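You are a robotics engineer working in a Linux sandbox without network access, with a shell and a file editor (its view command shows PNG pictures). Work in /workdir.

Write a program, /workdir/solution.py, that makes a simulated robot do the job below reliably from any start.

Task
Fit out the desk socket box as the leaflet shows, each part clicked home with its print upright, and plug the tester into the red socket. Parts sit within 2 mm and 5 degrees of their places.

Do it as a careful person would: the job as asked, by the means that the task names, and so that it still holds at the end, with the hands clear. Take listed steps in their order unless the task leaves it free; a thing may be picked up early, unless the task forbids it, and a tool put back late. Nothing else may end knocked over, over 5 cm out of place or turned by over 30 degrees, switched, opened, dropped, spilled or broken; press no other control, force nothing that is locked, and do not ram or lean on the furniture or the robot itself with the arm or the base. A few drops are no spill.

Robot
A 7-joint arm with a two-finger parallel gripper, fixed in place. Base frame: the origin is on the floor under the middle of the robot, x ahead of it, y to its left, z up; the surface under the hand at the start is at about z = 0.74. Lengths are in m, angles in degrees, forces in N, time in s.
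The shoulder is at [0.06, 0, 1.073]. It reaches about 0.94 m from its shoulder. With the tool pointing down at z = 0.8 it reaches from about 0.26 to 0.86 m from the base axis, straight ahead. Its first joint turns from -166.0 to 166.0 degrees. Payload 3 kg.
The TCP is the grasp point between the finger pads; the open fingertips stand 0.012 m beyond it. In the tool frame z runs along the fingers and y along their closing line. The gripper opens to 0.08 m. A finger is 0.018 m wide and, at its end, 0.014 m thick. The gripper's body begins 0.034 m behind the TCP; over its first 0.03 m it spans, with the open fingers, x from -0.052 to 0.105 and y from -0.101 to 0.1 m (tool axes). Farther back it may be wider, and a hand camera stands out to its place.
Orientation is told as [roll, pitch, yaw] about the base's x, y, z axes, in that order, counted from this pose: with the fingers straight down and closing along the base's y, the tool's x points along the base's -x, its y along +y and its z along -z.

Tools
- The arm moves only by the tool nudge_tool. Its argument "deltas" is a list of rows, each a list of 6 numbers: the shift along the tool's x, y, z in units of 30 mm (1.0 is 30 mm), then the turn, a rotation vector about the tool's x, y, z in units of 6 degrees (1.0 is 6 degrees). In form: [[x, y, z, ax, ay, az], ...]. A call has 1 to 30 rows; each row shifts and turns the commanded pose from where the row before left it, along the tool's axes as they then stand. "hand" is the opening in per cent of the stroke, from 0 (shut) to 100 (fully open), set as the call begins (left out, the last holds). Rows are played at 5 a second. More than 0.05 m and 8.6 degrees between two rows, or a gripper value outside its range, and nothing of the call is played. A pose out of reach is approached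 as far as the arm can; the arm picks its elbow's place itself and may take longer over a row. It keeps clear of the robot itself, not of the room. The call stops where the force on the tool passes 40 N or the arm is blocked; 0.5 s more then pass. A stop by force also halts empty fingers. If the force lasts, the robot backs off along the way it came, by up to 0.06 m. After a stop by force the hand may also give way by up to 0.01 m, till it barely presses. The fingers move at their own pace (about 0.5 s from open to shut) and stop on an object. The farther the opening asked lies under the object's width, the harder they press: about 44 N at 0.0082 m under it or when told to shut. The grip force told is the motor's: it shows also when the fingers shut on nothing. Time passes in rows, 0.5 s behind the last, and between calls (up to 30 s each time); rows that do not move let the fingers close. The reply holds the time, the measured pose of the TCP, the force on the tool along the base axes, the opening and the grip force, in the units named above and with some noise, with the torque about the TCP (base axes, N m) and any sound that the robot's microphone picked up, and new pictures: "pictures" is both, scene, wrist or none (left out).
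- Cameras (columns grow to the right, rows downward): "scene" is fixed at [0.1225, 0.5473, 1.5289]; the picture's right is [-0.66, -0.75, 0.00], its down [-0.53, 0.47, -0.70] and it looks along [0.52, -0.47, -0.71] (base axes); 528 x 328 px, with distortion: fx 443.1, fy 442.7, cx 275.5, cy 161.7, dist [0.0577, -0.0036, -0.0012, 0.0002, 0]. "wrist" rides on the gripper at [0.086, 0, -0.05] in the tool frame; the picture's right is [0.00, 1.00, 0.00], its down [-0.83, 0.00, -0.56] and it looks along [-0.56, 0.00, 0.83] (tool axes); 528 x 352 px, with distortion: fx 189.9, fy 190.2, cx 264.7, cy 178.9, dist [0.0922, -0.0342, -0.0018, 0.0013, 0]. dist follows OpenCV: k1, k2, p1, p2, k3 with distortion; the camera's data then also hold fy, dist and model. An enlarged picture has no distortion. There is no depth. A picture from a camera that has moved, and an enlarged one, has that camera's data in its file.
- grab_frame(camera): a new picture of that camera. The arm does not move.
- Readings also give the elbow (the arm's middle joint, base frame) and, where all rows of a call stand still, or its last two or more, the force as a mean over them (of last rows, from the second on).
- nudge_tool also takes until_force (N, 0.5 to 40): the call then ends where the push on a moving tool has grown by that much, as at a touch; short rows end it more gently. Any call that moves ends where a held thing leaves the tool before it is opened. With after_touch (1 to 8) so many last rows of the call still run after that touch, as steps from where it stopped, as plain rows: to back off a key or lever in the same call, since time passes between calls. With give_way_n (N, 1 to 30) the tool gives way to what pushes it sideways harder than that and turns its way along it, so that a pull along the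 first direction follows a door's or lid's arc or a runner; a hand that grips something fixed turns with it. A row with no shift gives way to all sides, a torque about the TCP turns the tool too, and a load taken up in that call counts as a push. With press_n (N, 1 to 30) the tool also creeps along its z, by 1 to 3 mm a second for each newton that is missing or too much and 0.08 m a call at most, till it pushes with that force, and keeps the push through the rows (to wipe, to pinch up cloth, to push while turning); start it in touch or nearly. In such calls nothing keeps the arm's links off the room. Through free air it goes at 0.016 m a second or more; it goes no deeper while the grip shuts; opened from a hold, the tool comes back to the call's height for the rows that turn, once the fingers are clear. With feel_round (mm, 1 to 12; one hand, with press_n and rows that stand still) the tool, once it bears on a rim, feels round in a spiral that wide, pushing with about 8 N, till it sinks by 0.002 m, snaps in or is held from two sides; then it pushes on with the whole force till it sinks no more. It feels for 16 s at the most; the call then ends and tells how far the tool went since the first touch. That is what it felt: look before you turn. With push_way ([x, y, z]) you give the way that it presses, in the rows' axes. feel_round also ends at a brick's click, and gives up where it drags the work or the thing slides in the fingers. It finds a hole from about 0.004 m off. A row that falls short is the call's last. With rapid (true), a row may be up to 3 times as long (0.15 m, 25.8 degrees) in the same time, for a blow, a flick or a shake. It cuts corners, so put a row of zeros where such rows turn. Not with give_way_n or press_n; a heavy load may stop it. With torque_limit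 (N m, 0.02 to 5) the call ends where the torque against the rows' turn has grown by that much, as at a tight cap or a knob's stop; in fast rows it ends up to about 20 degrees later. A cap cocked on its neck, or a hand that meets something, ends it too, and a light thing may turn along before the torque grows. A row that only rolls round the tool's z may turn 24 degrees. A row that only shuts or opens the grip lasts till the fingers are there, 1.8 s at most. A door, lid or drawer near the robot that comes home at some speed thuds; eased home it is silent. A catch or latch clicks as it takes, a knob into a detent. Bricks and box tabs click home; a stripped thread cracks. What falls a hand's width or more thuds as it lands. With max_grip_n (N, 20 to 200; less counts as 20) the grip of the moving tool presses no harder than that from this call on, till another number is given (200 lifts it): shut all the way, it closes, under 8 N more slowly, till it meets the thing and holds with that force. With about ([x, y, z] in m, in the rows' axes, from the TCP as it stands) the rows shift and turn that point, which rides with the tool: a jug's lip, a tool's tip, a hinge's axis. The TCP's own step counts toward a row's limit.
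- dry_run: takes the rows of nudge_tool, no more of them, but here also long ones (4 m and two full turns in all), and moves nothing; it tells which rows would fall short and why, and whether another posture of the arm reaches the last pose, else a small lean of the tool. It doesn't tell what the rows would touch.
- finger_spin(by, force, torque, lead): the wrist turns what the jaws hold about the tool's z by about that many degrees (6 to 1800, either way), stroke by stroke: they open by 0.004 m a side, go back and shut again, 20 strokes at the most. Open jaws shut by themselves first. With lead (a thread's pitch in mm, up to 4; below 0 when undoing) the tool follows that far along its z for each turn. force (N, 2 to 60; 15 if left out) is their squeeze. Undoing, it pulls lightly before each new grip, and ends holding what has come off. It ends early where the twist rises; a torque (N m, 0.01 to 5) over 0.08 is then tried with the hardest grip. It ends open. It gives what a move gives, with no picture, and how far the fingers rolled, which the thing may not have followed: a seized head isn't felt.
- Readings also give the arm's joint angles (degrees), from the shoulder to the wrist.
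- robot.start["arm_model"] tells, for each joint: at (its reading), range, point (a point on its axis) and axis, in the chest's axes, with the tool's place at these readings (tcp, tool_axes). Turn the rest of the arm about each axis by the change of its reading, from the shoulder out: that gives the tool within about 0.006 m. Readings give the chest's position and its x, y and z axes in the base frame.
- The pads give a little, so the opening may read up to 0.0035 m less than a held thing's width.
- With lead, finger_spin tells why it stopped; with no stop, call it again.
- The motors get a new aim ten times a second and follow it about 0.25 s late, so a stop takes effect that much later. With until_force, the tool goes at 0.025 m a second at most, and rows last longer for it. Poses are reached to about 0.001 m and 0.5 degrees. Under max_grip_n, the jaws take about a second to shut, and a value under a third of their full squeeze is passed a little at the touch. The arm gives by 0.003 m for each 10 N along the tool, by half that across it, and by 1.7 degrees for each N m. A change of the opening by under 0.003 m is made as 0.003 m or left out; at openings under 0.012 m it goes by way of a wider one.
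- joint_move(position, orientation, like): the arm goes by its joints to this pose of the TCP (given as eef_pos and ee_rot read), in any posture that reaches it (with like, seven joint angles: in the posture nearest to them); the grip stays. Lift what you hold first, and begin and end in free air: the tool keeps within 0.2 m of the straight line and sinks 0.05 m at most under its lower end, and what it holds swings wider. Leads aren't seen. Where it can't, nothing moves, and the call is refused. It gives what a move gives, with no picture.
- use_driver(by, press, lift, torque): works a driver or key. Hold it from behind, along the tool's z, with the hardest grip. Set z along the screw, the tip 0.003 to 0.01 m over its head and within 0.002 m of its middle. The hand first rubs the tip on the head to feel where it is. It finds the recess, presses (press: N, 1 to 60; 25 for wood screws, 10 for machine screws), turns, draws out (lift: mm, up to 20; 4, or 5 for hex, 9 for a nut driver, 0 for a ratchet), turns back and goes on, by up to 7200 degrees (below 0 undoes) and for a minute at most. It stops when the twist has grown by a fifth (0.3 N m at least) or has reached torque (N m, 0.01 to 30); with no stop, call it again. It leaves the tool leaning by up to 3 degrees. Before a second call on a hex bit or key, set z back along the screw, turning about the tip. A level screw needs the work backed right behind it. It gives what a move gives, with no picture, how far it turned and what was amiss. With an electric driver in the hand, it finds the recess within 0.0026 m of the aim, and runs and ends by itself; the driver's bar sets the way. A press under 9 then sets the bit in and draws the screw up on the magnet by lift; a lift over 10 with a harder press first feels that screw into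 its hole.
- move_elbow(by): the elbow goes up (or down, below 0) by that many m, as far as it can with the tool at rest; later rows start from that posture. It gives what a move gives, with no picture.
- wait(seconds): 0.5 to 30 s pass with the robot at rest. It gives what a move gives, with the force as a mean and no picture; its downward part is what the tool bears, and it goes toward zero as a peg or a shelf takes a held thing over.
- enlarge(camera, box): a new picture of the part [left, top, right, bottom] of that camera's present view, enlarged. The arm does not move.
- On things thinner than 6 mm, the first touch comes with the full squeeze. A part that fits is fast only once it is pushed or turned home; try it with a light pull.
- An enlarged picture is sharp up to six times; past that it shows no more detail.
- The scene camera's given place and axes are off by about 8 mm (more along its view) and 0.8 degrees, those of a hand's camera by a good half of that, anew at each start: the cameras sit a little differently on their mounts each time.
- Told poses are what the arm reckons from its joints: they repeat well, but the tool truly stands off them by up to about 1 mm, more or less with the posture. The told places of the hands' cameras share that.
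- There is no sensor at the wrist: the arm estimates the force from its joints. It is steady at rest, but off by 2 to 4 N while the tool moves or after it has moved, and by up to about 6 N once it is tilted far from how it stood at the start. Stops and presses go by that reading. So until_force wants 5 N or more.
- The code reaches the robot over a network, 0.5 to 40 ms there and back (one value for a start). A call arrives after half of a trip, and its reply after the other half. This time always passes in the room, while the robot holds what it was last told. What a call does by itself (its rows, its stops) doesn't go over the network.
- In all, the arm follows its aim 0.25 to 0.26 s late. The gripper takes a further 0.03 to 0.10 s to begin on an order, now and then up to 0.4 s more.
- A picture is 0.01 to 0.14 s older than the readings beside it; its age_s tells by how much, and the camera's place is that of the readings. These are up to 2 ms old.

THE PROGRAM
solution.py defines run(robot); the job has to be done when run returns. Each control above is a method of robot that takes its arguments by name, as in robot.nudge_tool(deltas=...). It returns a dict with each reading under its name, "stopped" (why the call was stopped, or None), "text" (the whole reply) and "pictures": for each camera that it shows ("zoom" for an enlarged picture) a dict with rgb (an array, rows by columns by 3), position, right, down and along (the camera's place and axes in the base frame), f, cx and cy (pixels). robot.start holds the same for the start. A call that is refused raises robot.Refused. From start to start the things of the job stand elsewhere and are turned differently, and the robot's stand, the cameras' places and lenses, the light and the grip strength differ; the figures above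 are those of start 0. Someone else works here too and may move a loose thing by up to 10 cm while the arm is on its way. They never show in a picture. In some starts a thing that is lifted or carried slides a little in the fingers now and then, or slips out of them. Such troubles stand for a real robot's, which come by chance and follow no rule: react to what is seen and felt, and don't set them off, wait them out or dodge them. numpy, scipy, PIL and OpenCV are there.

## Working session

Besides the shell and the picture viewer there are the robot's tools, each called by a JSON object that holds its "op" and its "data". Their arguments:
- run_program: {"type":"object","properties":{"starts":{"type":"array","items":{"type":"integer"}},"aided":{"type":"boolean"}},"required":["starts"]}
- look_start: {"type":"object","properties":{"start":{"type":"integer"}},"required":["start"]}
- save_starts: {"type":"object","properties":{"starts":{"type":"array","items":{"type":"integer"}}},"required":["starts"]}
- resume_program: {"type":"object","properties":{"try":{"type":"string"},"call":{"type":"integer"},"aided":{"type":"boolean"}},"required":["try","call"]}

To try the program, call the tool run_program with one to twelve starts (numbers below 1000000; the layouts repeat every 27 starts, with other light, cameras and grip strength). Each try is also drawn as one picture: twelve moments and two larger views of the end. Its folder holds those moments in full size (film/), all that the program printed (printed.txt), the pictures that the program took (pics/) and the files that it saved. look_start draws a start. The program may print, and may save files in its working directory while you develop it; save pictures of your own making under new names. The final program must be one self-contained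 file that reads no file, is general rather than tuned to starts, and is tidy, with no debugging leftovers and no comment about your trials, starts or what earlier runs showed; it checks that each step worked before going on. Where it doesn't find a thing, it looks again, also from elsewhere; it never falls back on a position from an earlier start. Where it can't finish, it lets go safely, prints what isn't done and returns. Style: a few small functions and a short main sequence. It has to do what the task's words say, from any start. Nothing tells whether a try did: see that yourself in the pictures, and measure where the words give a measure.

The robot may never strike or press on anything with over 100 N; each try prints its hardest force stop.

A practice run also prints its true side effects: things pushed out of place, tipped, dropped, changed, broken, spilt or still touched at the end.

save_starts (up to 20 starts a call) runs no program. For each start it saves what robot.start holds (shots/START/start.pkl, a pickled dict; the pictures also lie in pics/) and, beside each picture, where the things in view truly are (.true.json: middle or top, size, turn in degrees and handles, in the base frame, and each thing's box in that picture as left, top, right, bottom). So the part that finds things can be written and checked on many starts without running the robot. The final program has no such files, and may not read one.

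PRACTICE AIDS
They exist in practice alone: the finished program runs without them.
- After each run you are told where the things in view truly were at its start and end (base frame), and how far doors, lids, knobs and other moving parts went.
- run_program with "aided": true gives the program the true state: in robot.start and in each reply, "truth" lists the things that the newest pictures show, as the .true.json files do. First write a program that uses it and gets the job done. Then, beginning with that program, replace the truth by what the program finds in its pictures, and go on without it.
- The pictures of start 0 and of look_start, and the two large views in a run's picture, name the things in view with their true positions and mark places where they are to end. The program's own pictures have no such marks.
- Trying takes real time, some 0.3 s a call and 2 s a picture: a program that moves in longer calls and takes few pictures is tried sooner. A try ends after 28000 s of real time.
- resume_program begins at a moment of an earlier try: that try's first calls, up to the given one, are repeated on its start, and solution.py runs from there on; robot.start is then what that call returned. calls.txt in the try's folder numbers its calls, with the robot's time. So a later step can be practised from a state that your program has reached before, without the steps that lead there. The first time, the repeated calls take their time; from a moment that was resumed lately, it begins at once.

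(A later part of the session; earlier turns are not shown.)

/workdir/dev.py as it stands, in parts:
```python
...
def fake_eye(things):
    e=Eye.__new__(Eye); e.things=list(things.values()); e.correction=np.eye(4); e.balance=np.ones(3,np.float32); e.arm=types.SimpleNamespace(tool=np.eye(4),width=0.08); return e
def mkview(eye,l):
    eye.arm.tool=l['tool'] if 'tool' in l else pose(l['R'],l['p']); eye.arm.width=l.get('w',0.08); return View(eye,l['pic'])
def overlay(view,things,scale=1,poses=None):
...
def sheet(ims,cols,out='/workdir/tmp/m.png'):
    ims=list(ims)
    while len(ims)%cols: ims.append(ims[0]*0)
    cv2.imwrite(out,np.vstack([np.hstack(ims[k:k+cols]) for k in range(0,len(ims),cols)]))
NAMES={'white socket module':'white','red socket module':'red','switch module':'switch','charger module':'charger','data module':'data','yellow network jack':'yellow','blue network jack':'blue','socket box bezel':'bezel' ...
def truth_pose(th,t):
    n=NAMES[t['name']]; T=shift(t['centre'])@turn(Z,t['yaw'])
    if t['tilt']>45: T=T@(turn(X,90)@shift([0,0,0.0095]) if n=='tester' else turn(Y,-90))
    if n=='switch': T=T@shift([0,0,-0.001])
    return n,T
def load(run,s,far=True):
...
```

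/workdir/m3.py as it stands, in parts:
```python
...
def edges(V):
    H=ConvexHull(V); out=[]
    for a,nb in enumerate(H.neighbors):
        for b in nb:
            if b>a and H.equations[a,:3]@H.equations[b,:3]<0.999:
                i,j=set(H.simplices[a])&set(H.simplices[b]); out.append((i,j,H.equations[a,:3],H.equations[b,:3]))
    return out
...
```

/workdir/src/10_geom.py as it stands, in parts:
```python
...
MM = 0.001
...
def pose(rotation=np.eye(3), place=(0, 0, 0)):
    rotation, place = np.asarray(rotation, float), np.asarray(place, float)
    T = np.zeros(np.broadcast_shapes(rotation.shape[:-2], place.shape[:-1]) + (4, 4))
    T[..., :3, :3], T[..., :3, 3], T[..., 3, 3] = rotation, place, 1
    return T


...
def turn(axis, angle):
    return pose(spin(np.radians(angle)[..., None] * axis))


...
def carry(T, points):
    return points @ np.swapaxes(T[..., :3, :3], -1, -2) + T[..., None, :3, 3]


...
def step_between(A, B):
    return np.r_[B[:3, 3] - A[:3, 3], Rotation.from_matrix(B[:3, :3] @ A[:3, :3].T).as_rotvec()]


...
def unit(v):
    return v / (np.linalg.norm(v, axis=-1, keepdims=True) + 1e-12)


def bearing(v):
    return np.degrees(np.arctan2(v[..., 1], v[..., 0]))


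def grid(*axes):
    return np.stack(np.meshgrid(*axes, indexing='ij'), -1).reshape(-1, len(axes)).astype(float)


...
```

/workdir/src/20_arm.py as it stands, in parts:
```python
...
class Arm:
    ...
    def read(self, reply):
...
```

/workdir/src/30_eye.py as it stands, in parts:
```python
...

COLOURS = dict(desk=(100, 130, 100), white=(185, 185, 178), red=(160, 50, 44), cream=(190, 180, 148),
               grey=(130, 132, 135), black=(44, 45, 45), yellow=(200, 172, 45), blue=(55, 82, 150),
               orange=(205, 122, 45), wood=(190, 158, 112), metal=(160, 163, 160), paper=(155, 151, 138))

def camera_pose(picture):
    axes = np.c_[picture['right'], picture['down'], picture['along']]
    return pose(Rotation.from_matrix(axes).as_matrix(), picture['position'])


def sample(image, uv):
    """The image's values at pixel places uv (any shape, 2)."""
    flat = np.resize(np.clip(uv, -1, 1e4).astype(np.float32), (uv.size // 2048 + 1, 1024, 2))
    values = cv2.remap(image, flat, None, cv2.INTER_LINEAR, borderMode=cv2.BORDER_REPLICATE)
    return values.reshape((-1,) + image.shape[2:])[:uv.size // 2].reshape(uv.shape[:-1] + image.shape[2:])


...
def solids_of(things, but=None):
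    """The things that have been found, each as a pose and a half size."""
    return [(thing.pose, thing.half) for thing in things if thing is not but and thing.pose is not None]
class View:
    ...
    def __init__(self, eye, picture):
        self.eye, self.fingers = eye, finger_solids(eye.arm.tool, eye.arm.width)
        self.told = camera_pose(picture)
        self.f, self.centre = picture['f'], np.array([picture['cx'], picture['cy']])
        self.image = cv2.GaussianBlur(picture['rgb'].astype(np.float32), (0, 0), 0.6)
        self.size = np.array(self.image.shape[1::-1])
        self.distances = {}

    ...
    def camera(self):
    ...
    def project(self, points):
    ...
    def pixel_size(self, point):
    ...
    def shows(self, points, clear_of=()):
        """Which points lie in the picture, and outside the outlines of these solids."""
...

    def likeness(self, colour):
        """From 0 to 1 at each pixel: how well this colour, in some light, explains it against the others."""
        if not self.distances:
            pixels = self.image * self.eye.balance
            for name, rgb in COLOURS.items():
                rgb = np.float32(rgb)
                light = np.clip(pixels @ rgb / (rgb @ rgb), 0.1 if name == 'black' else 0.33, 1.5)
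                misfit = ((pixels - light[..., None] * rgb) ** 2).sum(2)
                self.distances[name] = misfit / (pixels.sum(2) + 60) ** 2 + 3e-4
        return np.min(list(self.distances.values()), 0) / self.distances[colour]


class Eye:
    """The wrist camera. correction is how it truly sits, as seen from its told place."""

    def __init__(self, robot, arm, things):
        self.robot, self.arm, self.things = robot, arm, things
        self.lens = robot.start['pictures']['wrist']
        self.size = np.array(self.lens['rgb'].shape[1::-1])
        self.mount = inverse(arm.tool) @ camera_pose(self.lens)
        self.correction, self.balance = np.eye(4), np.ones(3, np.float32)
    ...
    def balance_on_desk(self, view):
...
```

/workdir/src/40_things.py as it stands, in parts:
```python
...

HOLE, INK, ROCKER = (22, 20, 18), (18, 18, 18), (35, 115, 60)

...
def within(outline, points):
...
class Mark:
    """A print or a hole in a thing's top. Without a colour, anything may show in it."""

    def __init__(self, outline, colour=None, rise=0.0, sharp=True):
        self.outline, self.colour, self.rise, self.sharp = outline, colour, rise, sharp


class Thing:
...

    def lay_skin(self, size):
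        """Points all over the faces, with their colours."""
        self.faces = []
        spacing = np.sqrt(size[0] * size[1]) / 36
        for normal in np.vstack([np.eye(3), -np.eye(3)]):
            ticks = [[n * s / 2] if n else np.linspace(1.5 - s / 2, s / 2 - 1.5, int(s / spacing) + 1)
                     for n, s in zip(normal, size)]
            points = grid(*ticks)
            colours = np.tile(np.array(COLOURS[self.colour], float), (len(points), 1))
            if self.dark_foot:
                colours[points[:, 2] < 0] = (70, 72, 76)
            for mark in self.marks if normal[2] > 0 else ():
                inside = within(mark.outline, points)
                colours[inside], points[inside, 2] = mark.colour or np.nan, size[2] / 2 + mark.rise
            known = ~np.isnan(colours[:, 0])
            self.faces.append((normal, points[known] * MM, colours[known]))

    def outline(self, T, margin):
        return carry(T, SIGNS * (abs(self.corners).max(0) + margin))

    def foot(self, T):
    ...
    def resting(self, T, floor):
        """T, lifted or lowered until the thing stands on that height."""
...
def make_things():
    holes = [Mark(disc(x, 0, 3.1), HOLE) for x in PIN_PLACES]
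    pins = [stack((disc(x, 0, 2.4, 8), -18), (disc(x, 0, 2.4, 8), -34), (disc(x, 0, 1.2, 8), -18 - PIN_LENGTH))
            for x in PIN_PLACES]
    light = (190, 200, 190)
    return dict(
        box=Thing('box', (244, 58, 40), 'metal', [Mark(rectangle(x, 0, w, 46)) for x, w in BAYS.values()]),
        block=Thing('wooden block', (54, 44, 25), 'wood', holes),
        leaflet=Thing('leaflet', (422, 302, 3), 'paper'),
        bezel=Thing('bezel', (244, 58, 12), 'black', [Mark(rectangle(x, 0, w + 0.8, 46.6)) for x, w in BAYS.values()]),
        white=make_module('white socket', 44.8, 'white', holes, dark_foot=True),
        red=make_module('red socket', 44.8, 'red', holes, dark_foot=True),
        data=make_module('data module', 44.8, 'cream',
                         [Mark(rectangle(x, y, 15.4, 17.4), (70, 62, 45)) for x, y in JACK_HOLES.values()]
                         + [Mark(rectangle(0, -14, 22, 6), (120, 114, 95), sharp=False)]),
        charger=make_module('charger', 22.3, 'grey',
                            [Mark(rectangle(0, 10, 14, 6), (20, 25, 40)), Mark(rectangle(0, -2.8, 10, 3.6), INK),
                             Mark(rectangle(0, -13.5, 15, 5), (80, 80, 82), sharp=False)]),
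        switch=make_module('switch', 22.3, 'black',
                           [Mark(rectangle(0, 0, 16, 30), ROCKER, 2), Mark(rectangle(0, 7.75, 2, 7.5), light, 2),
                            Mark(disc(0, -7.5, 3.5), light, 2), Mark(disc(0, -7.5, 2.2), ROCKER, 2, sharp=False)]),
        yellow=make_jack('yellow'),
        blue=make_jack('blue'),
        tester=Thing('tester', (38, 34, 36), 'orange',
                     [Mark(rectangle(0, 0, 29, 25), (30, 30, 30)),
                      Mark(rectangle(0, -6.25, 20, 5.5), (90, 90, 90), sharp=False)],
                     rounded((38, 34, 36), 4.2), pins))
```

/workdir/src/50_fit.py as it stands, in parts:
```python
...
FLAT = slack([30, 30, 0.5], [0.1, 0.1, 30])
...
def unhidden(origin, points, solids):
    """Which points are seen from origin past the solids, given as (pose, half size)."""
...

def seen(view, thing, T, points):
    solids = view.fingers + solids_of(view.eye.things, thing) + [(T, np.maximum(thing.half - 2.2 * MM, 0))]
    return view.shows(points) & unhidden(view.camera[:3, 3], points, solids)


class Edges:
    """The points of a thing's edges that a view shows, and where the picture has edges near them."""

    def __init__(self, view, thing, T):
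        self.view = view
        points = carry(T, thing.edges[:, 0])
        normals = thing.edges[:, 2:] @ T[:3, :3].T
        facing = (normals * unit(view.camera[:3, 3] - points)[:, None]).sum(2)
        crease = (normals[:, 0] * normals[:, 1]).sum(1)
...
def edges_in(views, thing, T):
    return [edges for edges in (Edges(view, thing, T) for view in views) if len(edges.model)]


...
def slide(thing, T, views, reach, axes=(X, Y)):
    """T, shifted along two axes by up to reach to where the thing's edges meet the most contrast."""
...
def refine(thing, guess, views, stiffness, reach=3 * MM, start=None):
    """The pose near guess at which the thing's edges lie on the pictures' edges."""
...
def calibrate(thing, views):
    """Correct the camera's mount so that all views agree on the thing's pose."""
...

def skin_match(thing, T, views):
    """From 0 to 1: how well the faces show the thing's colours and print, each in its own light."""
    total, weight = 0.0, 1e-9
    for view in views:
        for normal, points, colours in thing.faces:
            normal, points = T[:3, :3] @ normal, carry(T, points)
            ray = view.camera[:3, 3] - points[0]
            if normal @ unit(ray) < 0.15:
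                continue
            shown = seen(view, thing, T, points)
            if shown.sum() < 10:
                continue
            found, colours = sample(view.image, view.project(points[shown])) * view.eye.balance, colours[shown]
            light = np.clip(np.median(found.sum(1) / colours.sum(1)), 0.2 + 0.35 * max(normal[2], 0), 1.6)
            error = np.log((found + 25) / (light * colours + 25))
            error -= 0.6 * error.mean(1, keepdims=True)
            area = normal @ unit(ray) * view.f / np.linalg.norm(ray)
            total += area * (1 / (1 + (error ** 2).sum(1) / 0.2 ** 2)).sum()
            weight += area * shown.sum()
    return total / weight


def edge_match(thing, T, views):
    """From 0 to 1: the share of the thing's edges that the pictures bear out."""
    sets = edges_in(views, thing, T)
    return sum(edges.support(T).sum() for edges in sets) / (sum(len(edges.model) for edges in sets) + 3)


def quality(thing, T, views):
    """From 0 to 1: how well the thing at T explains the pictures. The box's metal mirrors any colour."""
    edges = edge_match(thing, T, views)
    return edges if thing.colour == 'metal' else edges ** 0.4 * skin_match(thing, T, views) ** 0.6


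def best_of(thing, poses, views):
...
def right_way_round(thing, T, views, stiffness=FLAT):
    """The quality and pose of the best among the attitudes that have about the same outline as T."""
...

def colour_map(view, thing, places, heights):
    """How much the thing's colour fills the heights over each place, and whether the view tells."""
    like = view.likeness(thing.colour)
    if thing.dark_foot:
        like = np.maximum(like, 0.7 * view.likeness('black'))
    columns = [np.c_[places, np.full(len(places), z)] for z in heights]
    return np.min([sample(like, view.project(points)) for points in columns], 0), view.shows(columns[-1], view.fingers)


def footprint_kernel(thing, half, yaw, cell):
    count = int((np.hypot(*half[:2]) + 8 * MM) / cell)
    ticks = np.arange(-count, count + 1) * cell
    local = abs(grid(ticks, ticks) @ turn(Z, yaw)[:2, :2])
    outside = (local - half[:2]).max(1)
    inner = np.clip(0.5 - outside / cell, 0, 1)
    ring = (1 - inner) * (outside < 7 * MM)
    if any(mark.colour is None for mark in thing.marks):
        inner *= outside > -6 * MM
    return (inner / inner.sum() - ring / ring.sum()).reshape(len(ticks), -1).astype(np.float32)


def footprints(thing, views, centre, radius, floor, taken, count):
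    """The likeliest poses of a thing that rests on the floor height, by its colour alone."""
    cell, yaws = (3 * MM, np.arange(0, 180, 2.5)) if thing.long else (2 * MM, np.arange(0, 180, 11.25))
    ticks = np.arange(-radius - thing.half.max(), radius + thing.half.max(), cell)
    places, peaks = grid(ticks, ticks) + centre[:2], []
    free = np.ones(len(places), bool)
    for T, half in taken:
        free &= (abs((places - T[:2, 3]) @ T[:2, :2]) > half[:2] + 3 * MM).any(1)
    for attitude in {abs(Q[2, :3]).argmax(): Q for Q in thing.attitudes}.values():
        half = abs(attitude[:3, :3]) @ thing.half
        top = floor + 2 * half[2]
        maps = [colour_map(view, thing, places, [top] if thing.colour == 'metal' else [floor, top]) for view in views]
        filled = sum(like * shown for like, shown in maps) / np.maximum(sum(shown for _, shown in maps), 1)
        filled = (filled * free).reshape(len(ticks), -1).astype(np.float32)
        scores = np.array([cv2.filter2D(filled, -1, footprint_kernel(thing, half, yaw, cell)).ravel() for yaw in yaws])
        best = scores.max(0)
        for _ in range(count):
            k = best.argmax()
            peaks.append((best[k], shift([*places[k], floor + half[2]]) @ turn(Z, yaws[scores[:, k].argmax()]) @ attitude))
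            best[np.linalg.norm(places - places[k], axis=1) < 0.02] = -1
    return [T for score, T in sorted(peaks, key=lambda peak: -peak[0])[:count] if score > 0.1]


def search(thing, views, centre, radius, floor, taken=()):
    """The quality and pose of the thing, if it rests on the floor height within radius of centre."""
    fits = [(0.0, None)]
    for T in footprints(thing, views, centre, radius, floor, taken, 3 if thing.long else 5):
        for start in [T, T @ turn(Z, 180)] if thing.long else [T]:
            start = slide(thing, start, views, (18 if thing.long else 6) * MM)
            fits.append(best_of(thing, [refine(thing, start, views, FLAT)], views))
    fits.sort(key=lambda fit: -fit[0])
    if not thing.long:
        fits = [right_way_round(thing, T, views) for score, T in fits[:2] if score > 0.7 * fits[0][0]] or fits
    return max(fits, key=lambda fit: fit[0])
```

```bash
cd /workdir && python3 - <<'E'
s=open('/workdir/src/30_eye.py').read()
a=s.index('COLOURS = '); b=s.index('def camera_pose')
s=s[:a]+'''COLOURS = dict(desk=(109, 130, 109), white=(188, 184, 174), red=(152, 50, 46), cream=(200, 189, 165),
               grey=(141, 140, 140), black=(54, 55, 54), yellow=(208, 175, 45), blue=(60, 88, 156),
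               orange=(216, 130, 56), wood=(189, 158, 122), metal=(177, 176, 173), paper=(163, 153, 141))
DESK_GLOW = np.array([0.95, 1.05, 0.95])


'''+s[b:]
a=s.index('    def likeness'); b=s.index('class Eye')
s=s[:a]+'''    def likeness(self, colour):
        """From 0 to 1 at each pixel: how well this colour, in some light, explains it against the others."""
        if not self.likenesses:
            pixels = (self.image * self.eye.balance).reshape(-1, 3).T
            power, misfits = (pixels ** 2).sum(0), []
            for rgb in np.array(list(COLOURS.values())):
                lit, glaring, shaded = rgb, 0.8 * rgb + 0.12 * np.ptp(rgb) + 8, 0.4 * rgb * DESK_GLOW
                looks = np.float32([lit, glaring, shaded])
                dot, square = looks @ pixels, (looks ** 2).sum(1, keepdims=True)
                light = np.clip(dot / square, 0.55, 1.45)
                misfits.append((power - light * (2 * dot - light * square)).min(0))
            misfits = np.array(misfits) + 1.2e-4 * (pixels.sum(0) + 150) ** 2
            self.likenesses = dict(zip(COLOURS, (misfits.min(0) / misfits).reshape(-1, *self.size[::-1])))
        return self.likenesses[colour]


'''+s[b:]
s=s.replace("self.distances = {}","self.likenesses = {}")
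open('/workdir/src/30_eye.py','w').write(s)

s=open('/workdir/src/40_things.py').read()
s=s.replace("HOLE, INK, ROCKER = (22, 20, 18), (18, 18, 18), (35, 115, 60)","HOLE, INK, ROCKER = 0.22, (24, 24, 24), (45, 115, 68)")
s=s.replace('''"""A print or a hole in a thing's top. Without a colour, anything may show in it."""''','''"""A print or a hole in a thing's top. Its colour is one of its own, a shade of the thing's, or none."""''')
a=s.index('    def lay_skin'); b=s.index('    def outline')
s=s[:a]+'''    def lay_skin(self, size):
        """Points all over the faces in a mixed order, with their colours."""
        self.faces, body = [], np.array(COLOURS[self.colour], float)
        self.spacing = np.sqrt(size[0] * size[1]) / 40
        for normal in np.vstack([np.eye(3), -np.eye(3)]):
            ticks = [[n * s / 2] if n else np.linspace(1.5 - s / 2, s / 2 - 1.5, int(s / self.spacing) + 1)
                     for n, s in zip(normal, size)]
            points = np.random.default_rng(0).permutation(grid(*ticks))
            colours = np.tile(body, (len(points), 1))
            if self.dark_foot:
                colours[points[:, 2] < 0] = (73, 75, 78)
            for mark in self.marks if normal[2] > 0 else ():
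                inside = within(mark.outline, points)
                colours[inside] = mark.colour * body if np.isscalar(mark.colour) else mark.colour or np.nan
                points[inside, 2] = size[2] / 2 + mark.rise
            known = ~np.isnan(colours[:, 0])
            self.faces.append((normal, points[known] * MM, colours[known]))

'''+s[b:]
s=s.replace("15.4, 17.4), (70, 62, 45))","15.4, 17.4), 0.28)").replace("(120, 114, 95), sharp","0.72, sharp").replace("(80, 80, 82), sharp","0.62, sharp")
open('/workdir/src/40_things.py','w').write(s)

s=open('/workdir/src/50_fit.py').read()
a=s.index('def seen('); b=s.index('class Edges')
s=s[:a]+'''def seen(view, thing, T, points):
    """Which of these points of the thing at T the view shows."""
    origin, reach = view.camera[:3, 3], np.linalg.norm(thing.corners, axis=1).max()
    ray, solids = unit(T[:3, 3] - origin), [(T, np.maximum(thing.half - 2.2 * MM, 0))]
    for other, half in view.fingers + solids_of(view.eye.things, thing):
        offset = other[:3, 3] - origin
        if offset @ offset - (offset @ ray) ** 2 < (reach + np.sqrt(half @ half)) ** 2:
            solids.append((other, half))
    return view.shows(points) & unhidden(origin, points, solids)


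'''+s[b:]
a=s.index('def skin_match'); b=s.index('def edge_match')
s=s[:a]+'''def skin_match(thing, T, views):
    """From 0 to 1: how well the faces show the thing's colour and print, each in its own light."""
    total, weight = 0.0, 1e-9
    for view, (normal, points, colours) in itertools.product(views, thing.faces):
        normal, middle = T[:3, :3] @ normal, carry(T, normal[None] * thing.half)[0]
        facing, pixel = normal @ unit(view.camera[:3, 3] - middle), view.pixel_size(middle)
        if facing < 0.15:
            continue
        share = min(1, facing * (thing.spacing * MM / pixel) ** 2)
        points = carry(T, points[:int(len(points) * share) + 1])
        shown = np.flatnonzero(seen(view, thing, T, points))
        if len(shown) > 5:
            uv, colours = view.project(points[shown]), colours[shown]
            found = sample(view.image, uv) * view.eye.balance / DESK_GLOW ** (1 - normal[2])
            light = np.clip(np.median(found.sum(1) / colours.sum(1)), 0.2 + 0.35 * max(normal[2], 0), 1.6)
            error = np.log((found + 25) / (light * colours + 25))
            match = 1 / (1 + ((error - 0.6 * error.mean(1, keepdims=True)) ** 2).sum(1) / 0.2 ** 2)
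            plain = (colours == COLOURS[thing.colour]).all(1)
            hue = sample(view.likeness(thing.colour), uv)[plain].mean() if plain.any() else 1
            area = facing / share / pixel
            total, weight = total + area * match.sum() * (0.3 + 0.7 * hue), weight + area * len(shown)
    return total / weight


'''+s[b:]
s=s.replace('''    return [edges for edges in (Edges(view, thing, T) for view in views) if len(edges.model)]''','''    return [edges for edges in (Edges(view, thing, T) for view in views) if len(edges.model)]''')
s=s.replace('''    fits = [(0.0, None)]
    for T in footprints(thing, views, centre, radius, floor, taken, 3 if thing.long else 5):
        for start in [T, T @ turn(Z, 180)] if thing.long else [T]:
            start = slide(thing, start, views, (18 if thing.long else 6) * MM)
            fits.append(best_of(thing, [refine(thing, start, views, FLAT)], views))
    fits.sort(key=lambda fit: -fit[0])
    if not thing.long:
        fits = [right_way_round(thing, T, views) for score, T in fits[:2] if score > 0.7 * fits[0][0]] or fits
    return max(fits, key=lambda fit: fit[0])
''','''    fits = []
    for T in footprints(thing, views, centre, radius, floor, taken, 3 if thing.long else 5):
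        near = sorted(views, key=lambda view: view.pixel_size(T[:3, 3]) / (view.shows(thing.outline(T, 0)).mean() + 0.01))[:2]
        for start in [T, T @ turn(Z, 180)] if thing.long else [T]:
            start = slide(thing, start, near, (18 if thing.long else 6) * MM)
            fits.append((*best_of(thing, [refine(thing, start, near, FLAT)], near), near))
    fits.sort(key=lambda fit: -fit[0])
    fits = [right_way_round(thing, T, near) for score, T, near in fits[:2] if score > 0.7 * fits[0][0]]
    return max(fits, key=lambda fit: fit[0], default=(0.0, None))
''')
open('/workdir/src/50_fit.py','w').write(s)
E
cat > t4.py <<'E'
from dev import *
import sys
ims=[]
for s in eval(sys.argv[2]):
    L,th,eye,V=load(sys.argv[1],s); box=th['box']; T=box.pose
    truth={}
    for l in L:
        for t in l['truth']:
            if t['name'] in NAMES: n,P=truth_pose(th,t); truth[n]=P
    out=f'{s}'; t=time.time(); views=V[6:9]
    for n in ['bezel','block','red','yellow','blue','tester','data','white','charger','switch']:
        taken=solids_of([th['box'],th['bezel']],th[n])
        q,P=search(th[n],views,T[:3,3]-0.05*T[:3,1],0.42,T[2,3]-0.02,taken); th[n].pose=P
        e=np.linalg.norm(P[:2,3]-truth[n][:2,3])*1000 if n in truth and P is not None else 0
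        w='' if n not in truth or P is None or P[:3,2]@truth[n][:3,2]>0.9 else '!'
        out+=f' {n} {q:.2f}/{e:.0f}{w}'
    print(out,round(time.time()-t,1)); out='  close'
    for l,v in zip(L,V):
        if l['tag'] in NAMES:
            n=NAMES[l['tag']]; t=th[n]; T0=refine(t,slide(t,t.pose,[v],0.006),[v],FLAT); q,P=right_way_round(t,T0,[v]); t.pose=P
            qs=sorted([quality(t,refine(t,t.resting(P@Q,t.foot(P)),[v],FLAT),[v]) for Q in t.lookalikes if Q[2,2]<0.5]+[0])[-1]
            w='' if P[:3,2]@truth[n][:3,2]>0.9 else '!'
            out+=f' {n} {q:.2f}({qs:.2f}) e{edge_match(t,P,[v]):.2f}{w}'; ims.append(overlay(v,[t]))
    print(out)
sheet([cv2.resize(i,None,fx=1/3,fy=1/3,interpolation=cv2.INTER_AREA) for i in ims],9)
E
python3 t4.py 009 "[0,1,2,7,8,10]"
```

```text
0 bezel 0.85/2 block 0.86/0 red 0.67/2 yellow 0.41/2! blue 0.66/2! tester 0.70/3 data 0.86/3 white 0.92/1 charger 0.96/2 switch 0.88/2! 8.7
  close white 0.95(0.69) e0.94 red 0.57(0.44) e0.95 switch 0.89(0.84) e0.86 charger 0.97(0.94) e0.95 data 0.91(0.79) e0.98 yellow 0.49(0.48) e0.94 blue 0.69(0.68) e0.90! bezel 0.91(0.00) e0.95 tester 0.70(0.57) e0.91
1 bezel 0.78/0 block 0.92/0 red 0.79/1 yellow 0.59/1 blue 0.55/2 tester 0.70/1 data 0.81/1 white 0.89/1 charger 0.90/2 switch 0.90/1 8.4
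  close white 0.94(0.60) e0.90 red 0.73(0.45) e0.96 switch 0.93(0.90) e0.90 charger 0.94(0.90) e0.93 data 0.86(0.76) e0.94 yellow 0.79(0.78) e0.91 blue 0.89(0.77) e0.91 bezel 0.87(0.00) e0.94 tester 0.71(0.60) e0.88
2 bezel 0.83/2 block 0.91/0 red 0.54/3 yellow 0.36/1! blue 0.80/2 tester 0.72/1 data 0.76/1 white 0.88/3 charger 0.90/3 switch 0.91/3 8.5
  close white 0.95(0.61) e0.92 red 0.87(0.48) e0.96 switch 0.93(0.75) e0.95 charger 0.96(0.93) e0.94 data 0.87(0.79) e0.98 yellow 0.37(0.36) e0.91 blue 0.91(0.91) e0.92 bezel 0.79(0.00) e0.84 tester 0.80(0.74) e0.91
7 bezel 0.78/1 block 0.86/0 red 0.78/1 yellow 0.46/2 blue 0.73/1 tester 0.55/2 data 0.58/11! white 0.89/1 charger 0.88/1 switch 0.93/1 8.6
  close white 0.88(0.75) e0.86 red 0.61(0.48) e0.88 switch 0.87(0.79) e0.95 charger 0.95(0.81) e0.94 data 0.46(0.47) e0.36! yellow 0.85(0.69) e0.94 blue 0.73(0.69) e0.94 bezel 0.87(0.00) e0.93 tester 0.61(0.53) e0.88
8 bezel 0.83/7 block 0.73/0 red 0.84/6 yellow 0.42/7! blue 0.74/5 tester 0.62/5! data 0.62/10! white 0.85/6 charger 0.76/7! switch 0.80/6 8.1
  close white 0.81(0.62) e0.70 red 0.54(0.40) e0.89 switch 0.95(0.91) e0.95 charger 0.85(0.89) e0.70 data 0.41(0.39) e0.28! yellow 0.32(0.19) e0.23! blue 0.65(0.58) e0.67 bezel 0.00(0.00) e0.00 tester 0.82(0.76) e0.92
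10 bezel 0.87/1 block 0.91/0 red 0.55/2 yellow 0.59/2! blue 0.76/2 tester 0.63/2 data 0.87/2 white 0.91/2 charger 0.93/2 switch 0.95/2! 8.1
  close white 0.95(0.60) e0.92 red 0.84(0.51) e0.93 switch 0.95(0.95) e0.94! charger 0.91(0.88) e0.93 data 0.91(0.80) e0.97 yellow 0.80(0.79) e0.91 blue 0.96(0.94) e0.94 bezel 0.85(0.00) e0.93 tester 0.85(0.77) e0.90
```

View /workdir/tmp/m.png

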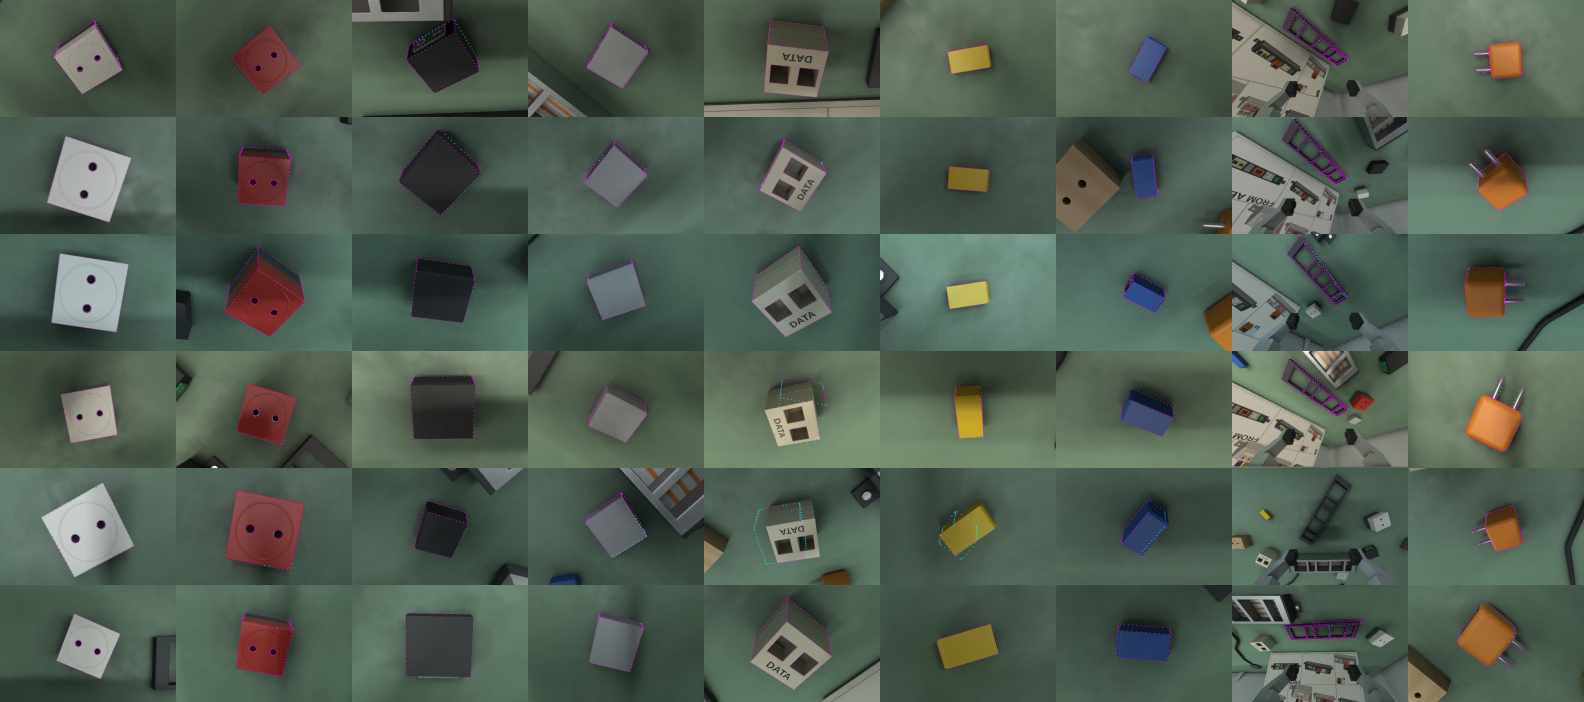

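```bash
cd /workdir && python3 - <<'E'
s=open('/workdir/src/50_fit.py').read()
a=s.index('            found = sample(view.image, uv) * view.eye.balance'); b=s.index('            area = facing / share')
s=s[:a]+'''            found, plain = sample(view.image, uv) * view.eye.balance, (colours == COLOURS[thing.colour]).all(1)
            light = np.clip(np.median(found.sum(1) / colours.sum(1)), 0.2 + 0.35 * max(normal[2], 0), 1.6)
            error = np.log((found + 25) / (light * colours + 25))
            error -= np.clip(np.median(error, axis=0), -0.4, 0.4)
            match = 1 / (1 + ((error - 0.6 * error.mean(1, keepdims=True)) ** 2).sum(1) / 0.2 ** 2)
            hue = sample(view.likeness(thing.colour), uv)[plain].mean() if plain.any() else 1
'''+s[b:]
s=s.replace("        filled = (filled * free).reshape(len(ticks), -1).astype(np.float32)\n","""        filled = (filled * free).reshape(len(ticks), -1).astype(np.float32)
        if not thing.long and thing.colour != 'black':
            filled = cv2.morphologyEx(filled, cv2.MORPH_CLOSE, cv2.getStructuringElement(cv2.MORPH_ELLIPSE, (11, 11)))
""")
open('/workdir/src/50_fit.py','w').write(s)
E
cat > t2.py <<'E'
from dev import *
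import sys
ims=[]
for s in [8,1,2]:
    L=pickle.load(open(f'runs/009_start{s}/log.pkl','rb'))
    th=make_things(); eye=fake_eye(th); V=[mkview(eye,l) for l in L]; eye.balance_on_desk(V[0]); box=th['box']
    C=V[0].camera; c=C[:3,3]+C[:3,2]*0.5
    q,T=search(box,[V[0]],c,0.35,0.74); q2,box.pose=search(box,[V[1]],T[:3,3],0.02,0.74)
    print(s,q,q2,T[:3,3],bearing(T[:3,0]),box.pose[:3,3],bearing(box.pose[:3,0])); ims.append(overlay(V[1],[box]))
    for k in range(3,7):
        calibrate(box,V[1:k]); print('  ',box.pose[:3,3]*1000,round(bearing(box.pose[:3,0]),2),step_between(np.eye(4),eye.correction)*1000,[round(edge_match(box,box.pose,[v]),2).item() for v in V[1:6]])
    ims.append(cv2.cvtColor(np.uint8(V[1].likeness('metal')*255),cv2.COLOR_GRAY2BGR)[:352]); ims.append(cv2.cvtColor(np.uint8(V[0].likeness('metal')*255),cv2.COLOR_GRAY2BGR)[:352])
    ims=[cv2.resize(i,(528,352)) for i in ims]
sheet(ims,3)
E
python3 t2.py
```

```text
8 0.600304720708091 0.6351459282992806 [0.484 0.103 0.76 ] 147.54902786901505 [0.483 0.101 0.76 ] 147.40170995990678
   [472.558  91.858 760.599] 146.2 [  3.165  -2.563  -1.379  19.116 -25.01    8.667] [0.62, 0.54, 0.12, 0.02, 0.09]
   [474.32   94.129 760.544] 146.94 [  6.551  -1.15    0.071  18.028 -24.862   2.425] [0.62, 0.35, 0.28, 0.07, 0.26]
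   [472.838  94.693 756.263] 147.07 [  3.135  -4.956  -0.099  13.074 -12.825   1.396] [0.65, 0.58, 0.28, 0.26, 0.26]
   [473.97   96.215 760.862] 146.34 [  5.414  -2.564  -4.658  11.603 -19.526   7.141] [0.63, 0.3, 0.24, 0.13, 0.43]
1 0.5396048194739652 0.7311802398550996 [0.804 0.223 0.76 ] 87.33329879988601 [0.661 0.142 0.761] -90.07348268511026
   [664.79  142.542 764.245] -89.72 [-1.712 -1.3    2.351 -7.951 -0.818 -6.978] [0.91, 0.86, 0.28, 0.51, 0.37]
   [666.076 146.353 765.321] -89.59 [ 1.323  0.44   2.326 -9.625 -0.626 -9.464] [0.91, 0.96, 0.94, 0.34, 0.26]
   [665.497 145.07  758.13 ] -89.9 [ 0.305 -2.091  8.906 -9.615 -1.655 -4.246] [0.91, 0.96, 0.94, 0.95, 0.83]
   [665.562 144.937 758.087] -89.89 [ 0.267 -1.943  8.959 -9.23  -1.808 -4.557] [0.91, 0.95, 0.93, 0.95, 0.9]
2 0.8781554509234984 0.836997625120117 [0.661 0.047 0.76 ] -89.78098878401823 [0.661 0.047 0.761] -89.75734188893158
   [666.408  48.763 762.849] -89.93 [ 0.549  2.936  0.911 -5.613 -2.153  2.283] [0.9, 0.96, 0.19, 0.63, 0.51]
   [665.404  46.544 763.505] -89.93 [-1.743  2.054  0.018 -4.749 -1.447  2.277] [0.9, 0.95, 0.96, 0.61, 0.31]
   [664.366  45.585 759.197] -89.67 [-3.518  2.271  4.189  1.805  1.938 -1.587] [0.88, 0.93, 0.96, 0.96, 0.85]
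   [664.407  45.403 759.145] -89.67 [-3.526  2.401  4.279  2.071  1.567 -1.569] [0.88, 0.94, 0.95, 0.95, 0.92]
```

View /workdir/tmp/m.png

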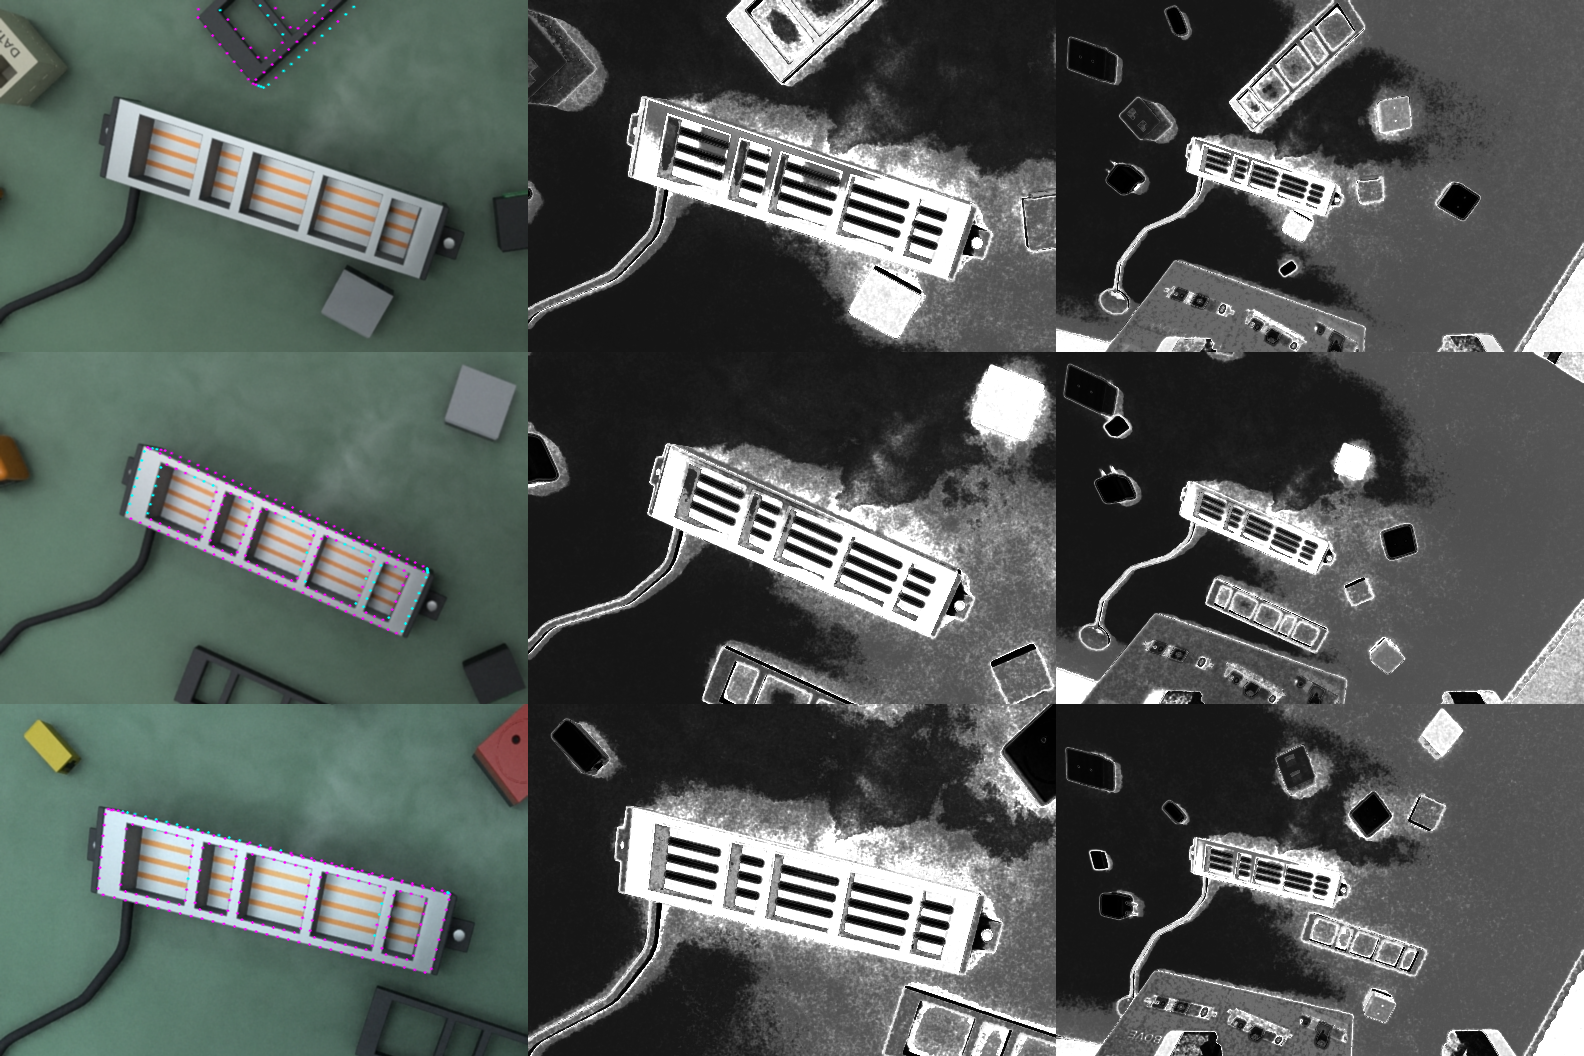

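```bash
cd /workdir && python3 - <<'E'
s=open('/workdir/src/30_eye.py').read()
a=s.index('    def likeness'); b=s.index('class Eye')
s=s[:a]+'''    def likeness(self, colour):
        """From 0 to 1 at each pixel: how well a top face of this colour explains it, against all else."""
        if not self.likenesses:
            pixels = (self.image * self.eye.balance).reshape(-1, 3).T
            power = (pixels ** 2).sum(0) + 1.2e-4 * (pixels.sum(0) + 150) ** 2

            def misfit(looks, dimmest, brightest):
                looks = np.float32(looks)
                dot, square = looks @ pixels, (looks ** 2).sum(1, keepdims=True)
                light = np.clip(dot / square, dimmest, brightest)
                return (power - light * (2 * dot - light * square)).min(0)

            colours = {name: np.array(rgb) for name, rgb in COLOURS.items()}
            misfits = {name: misfit([rgb, 0.8 * rgb + 0.2 * rgb.max(), 0.65 * rgb + 0.35 * rgb.max()][:2 + (np.ptp(rgb) > 90)], 0.55, 1.5)
                       for name, rgb in colours.items()}
            misfits['desk'] = misfit(DESK_TONES, 0.3, 1.6)
            best = np.min([*misfits.values(), misfit([rgb * DESK_GLOW for rgb in colours.values()], 0.15, 0.5)], 0)
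            self.likenesses = {name: (best / value).reshape(self.size[::-1]) for name, value in misfits.items()}
        return self.likenesses[colour]


'''+s[b:]
s=s.replace("DESK_GLOW = ","DESK_TONES = [(114, 130, 114), (109, 130, 109), (103, 130, 104), (97, 130, 99)]\nDESK_GLOW = ")
open('/workdir/src/30_eye.py','w').write(s)
s=open('/workdir/src/50_fit.py').read()
a=s.index('def colour_map'); b=s.index('def footprint_kernel')
s=s[:a]+'''def colour_map(view, thing, places, floor, top):
    """How much each place seems covered by the thing, with its top at that height, and whether the view tells."""
    like = view.likeness(thing.colour)
    low, high = (np.c_[places, np.full(len(places), z)] for z in (floor, top))
    covered = 1 - 0.6 * sample(view.likeness('desk'), view.project(low))
    return sample(like, view.project(high)) * covered, view.shows(high, view.fingers)


'''+s[b:]
s=s.replace("colour_map(view, thing, places, [top] if thing.colour == 'metal' else [floor, top])","colour_map(view, thing, places, floor, top)")
s=s.replace("[plain].mean() if plain.any() else 1","[plain].mean() if plain.any() and normal[2] > 0.7 else 0.8")
s=s.replace('''    edges = edge_match(thing, T, views)
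    return edges if thing.colour == 'metal' else edges ** 0.4 * skin_match(thing, T, views) ** 0.6''','''    return edge_match(thing, T, views) ** 0.5 * skin_match(thing, T, views) ** 0.5''').replace(" The box's metal mirrors any colour.","")
open('/workdir/src/50_fit.py','w').write(s)
E
cat > t5.py <<'E'
from dev import *
ims=[];A=[]
for s in [0,1,2,7,8,9,10]:
    L=pickle.load(open(f'runs/009_start{s}/log.pkl','rb'))
    th=make_things(); eye=fake_eye(th); V=[mkview(eye,l) for l in L]; eye.balance_on_desk(V[0])
    for v in V:
        p=(v.image*eye.balance).reshape(-1,3)[::37]; p=p[(p[:,1]>1.07*p[:,0])&(p[:,1]>1.07*p[:,2])]; A.append(p)
    if s in (0,8,10,2):
        for v in (V[0],V[7],V[12]):
            pal={n:np.array(c[::-1]) for n,c in COLOURS.items()}; pal['black']=np.array([255,0,255]); pal['metal']=np.array([255,255,0]); pal['desk']=np.array([0,110,0]); pal['white']=np.array([255,255,255]); pal['paper']=np.array([60,60,120]);pal['cream']=np.array([150,255,255])
            Ls=np.array([v.likeness(n) for n in pal]); im=np.array(list(pal.values()))[Ls.argmax(0)]*Ls.max(0)[...,None]
            ims.append(cv2.resize(np.uint8(im),(528,352)))
A=np.vstack(A)
for lo,hi in ((20,45),(45,60),(60,80),(80,110),(110,140),(140,255)):
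    a=A[(A[:,1]>lo)&(A[:,1]<=hi)]; print(lo,hi,len(a),np.percentile(a[:,0]/a[:,1]*130,[2,20,50,80,98]).round(),np.percentile(a[:,2]/a[:,1]*130,[2,20,50,80,98]).round())
sheet(ims,3)
E
python3 t5.py
```

```text
20 45 6213 [ 78. 102. 108. 115. 121.] [ 84. 105. 111. 117. 121.]
45 60 9952 [ 96. 103. 107. 111. 119.] [ 97. 106. 108. 111. 120.]
60 80 46011 [101. 105. 108. 111. 117.] [104. 107. 108. 110. 116.]
80 110 205896 [103. 106. 108. 111. 115.] [105. 107. 109. 110. 114.]
110 140 190775 [104. 107. 109. 111. 114.] [106. 107. 109. 110. 113.]
140 255 35861 [105. 106. 108. 110. 114.] [106. 107. 108. 110. 113.]
```

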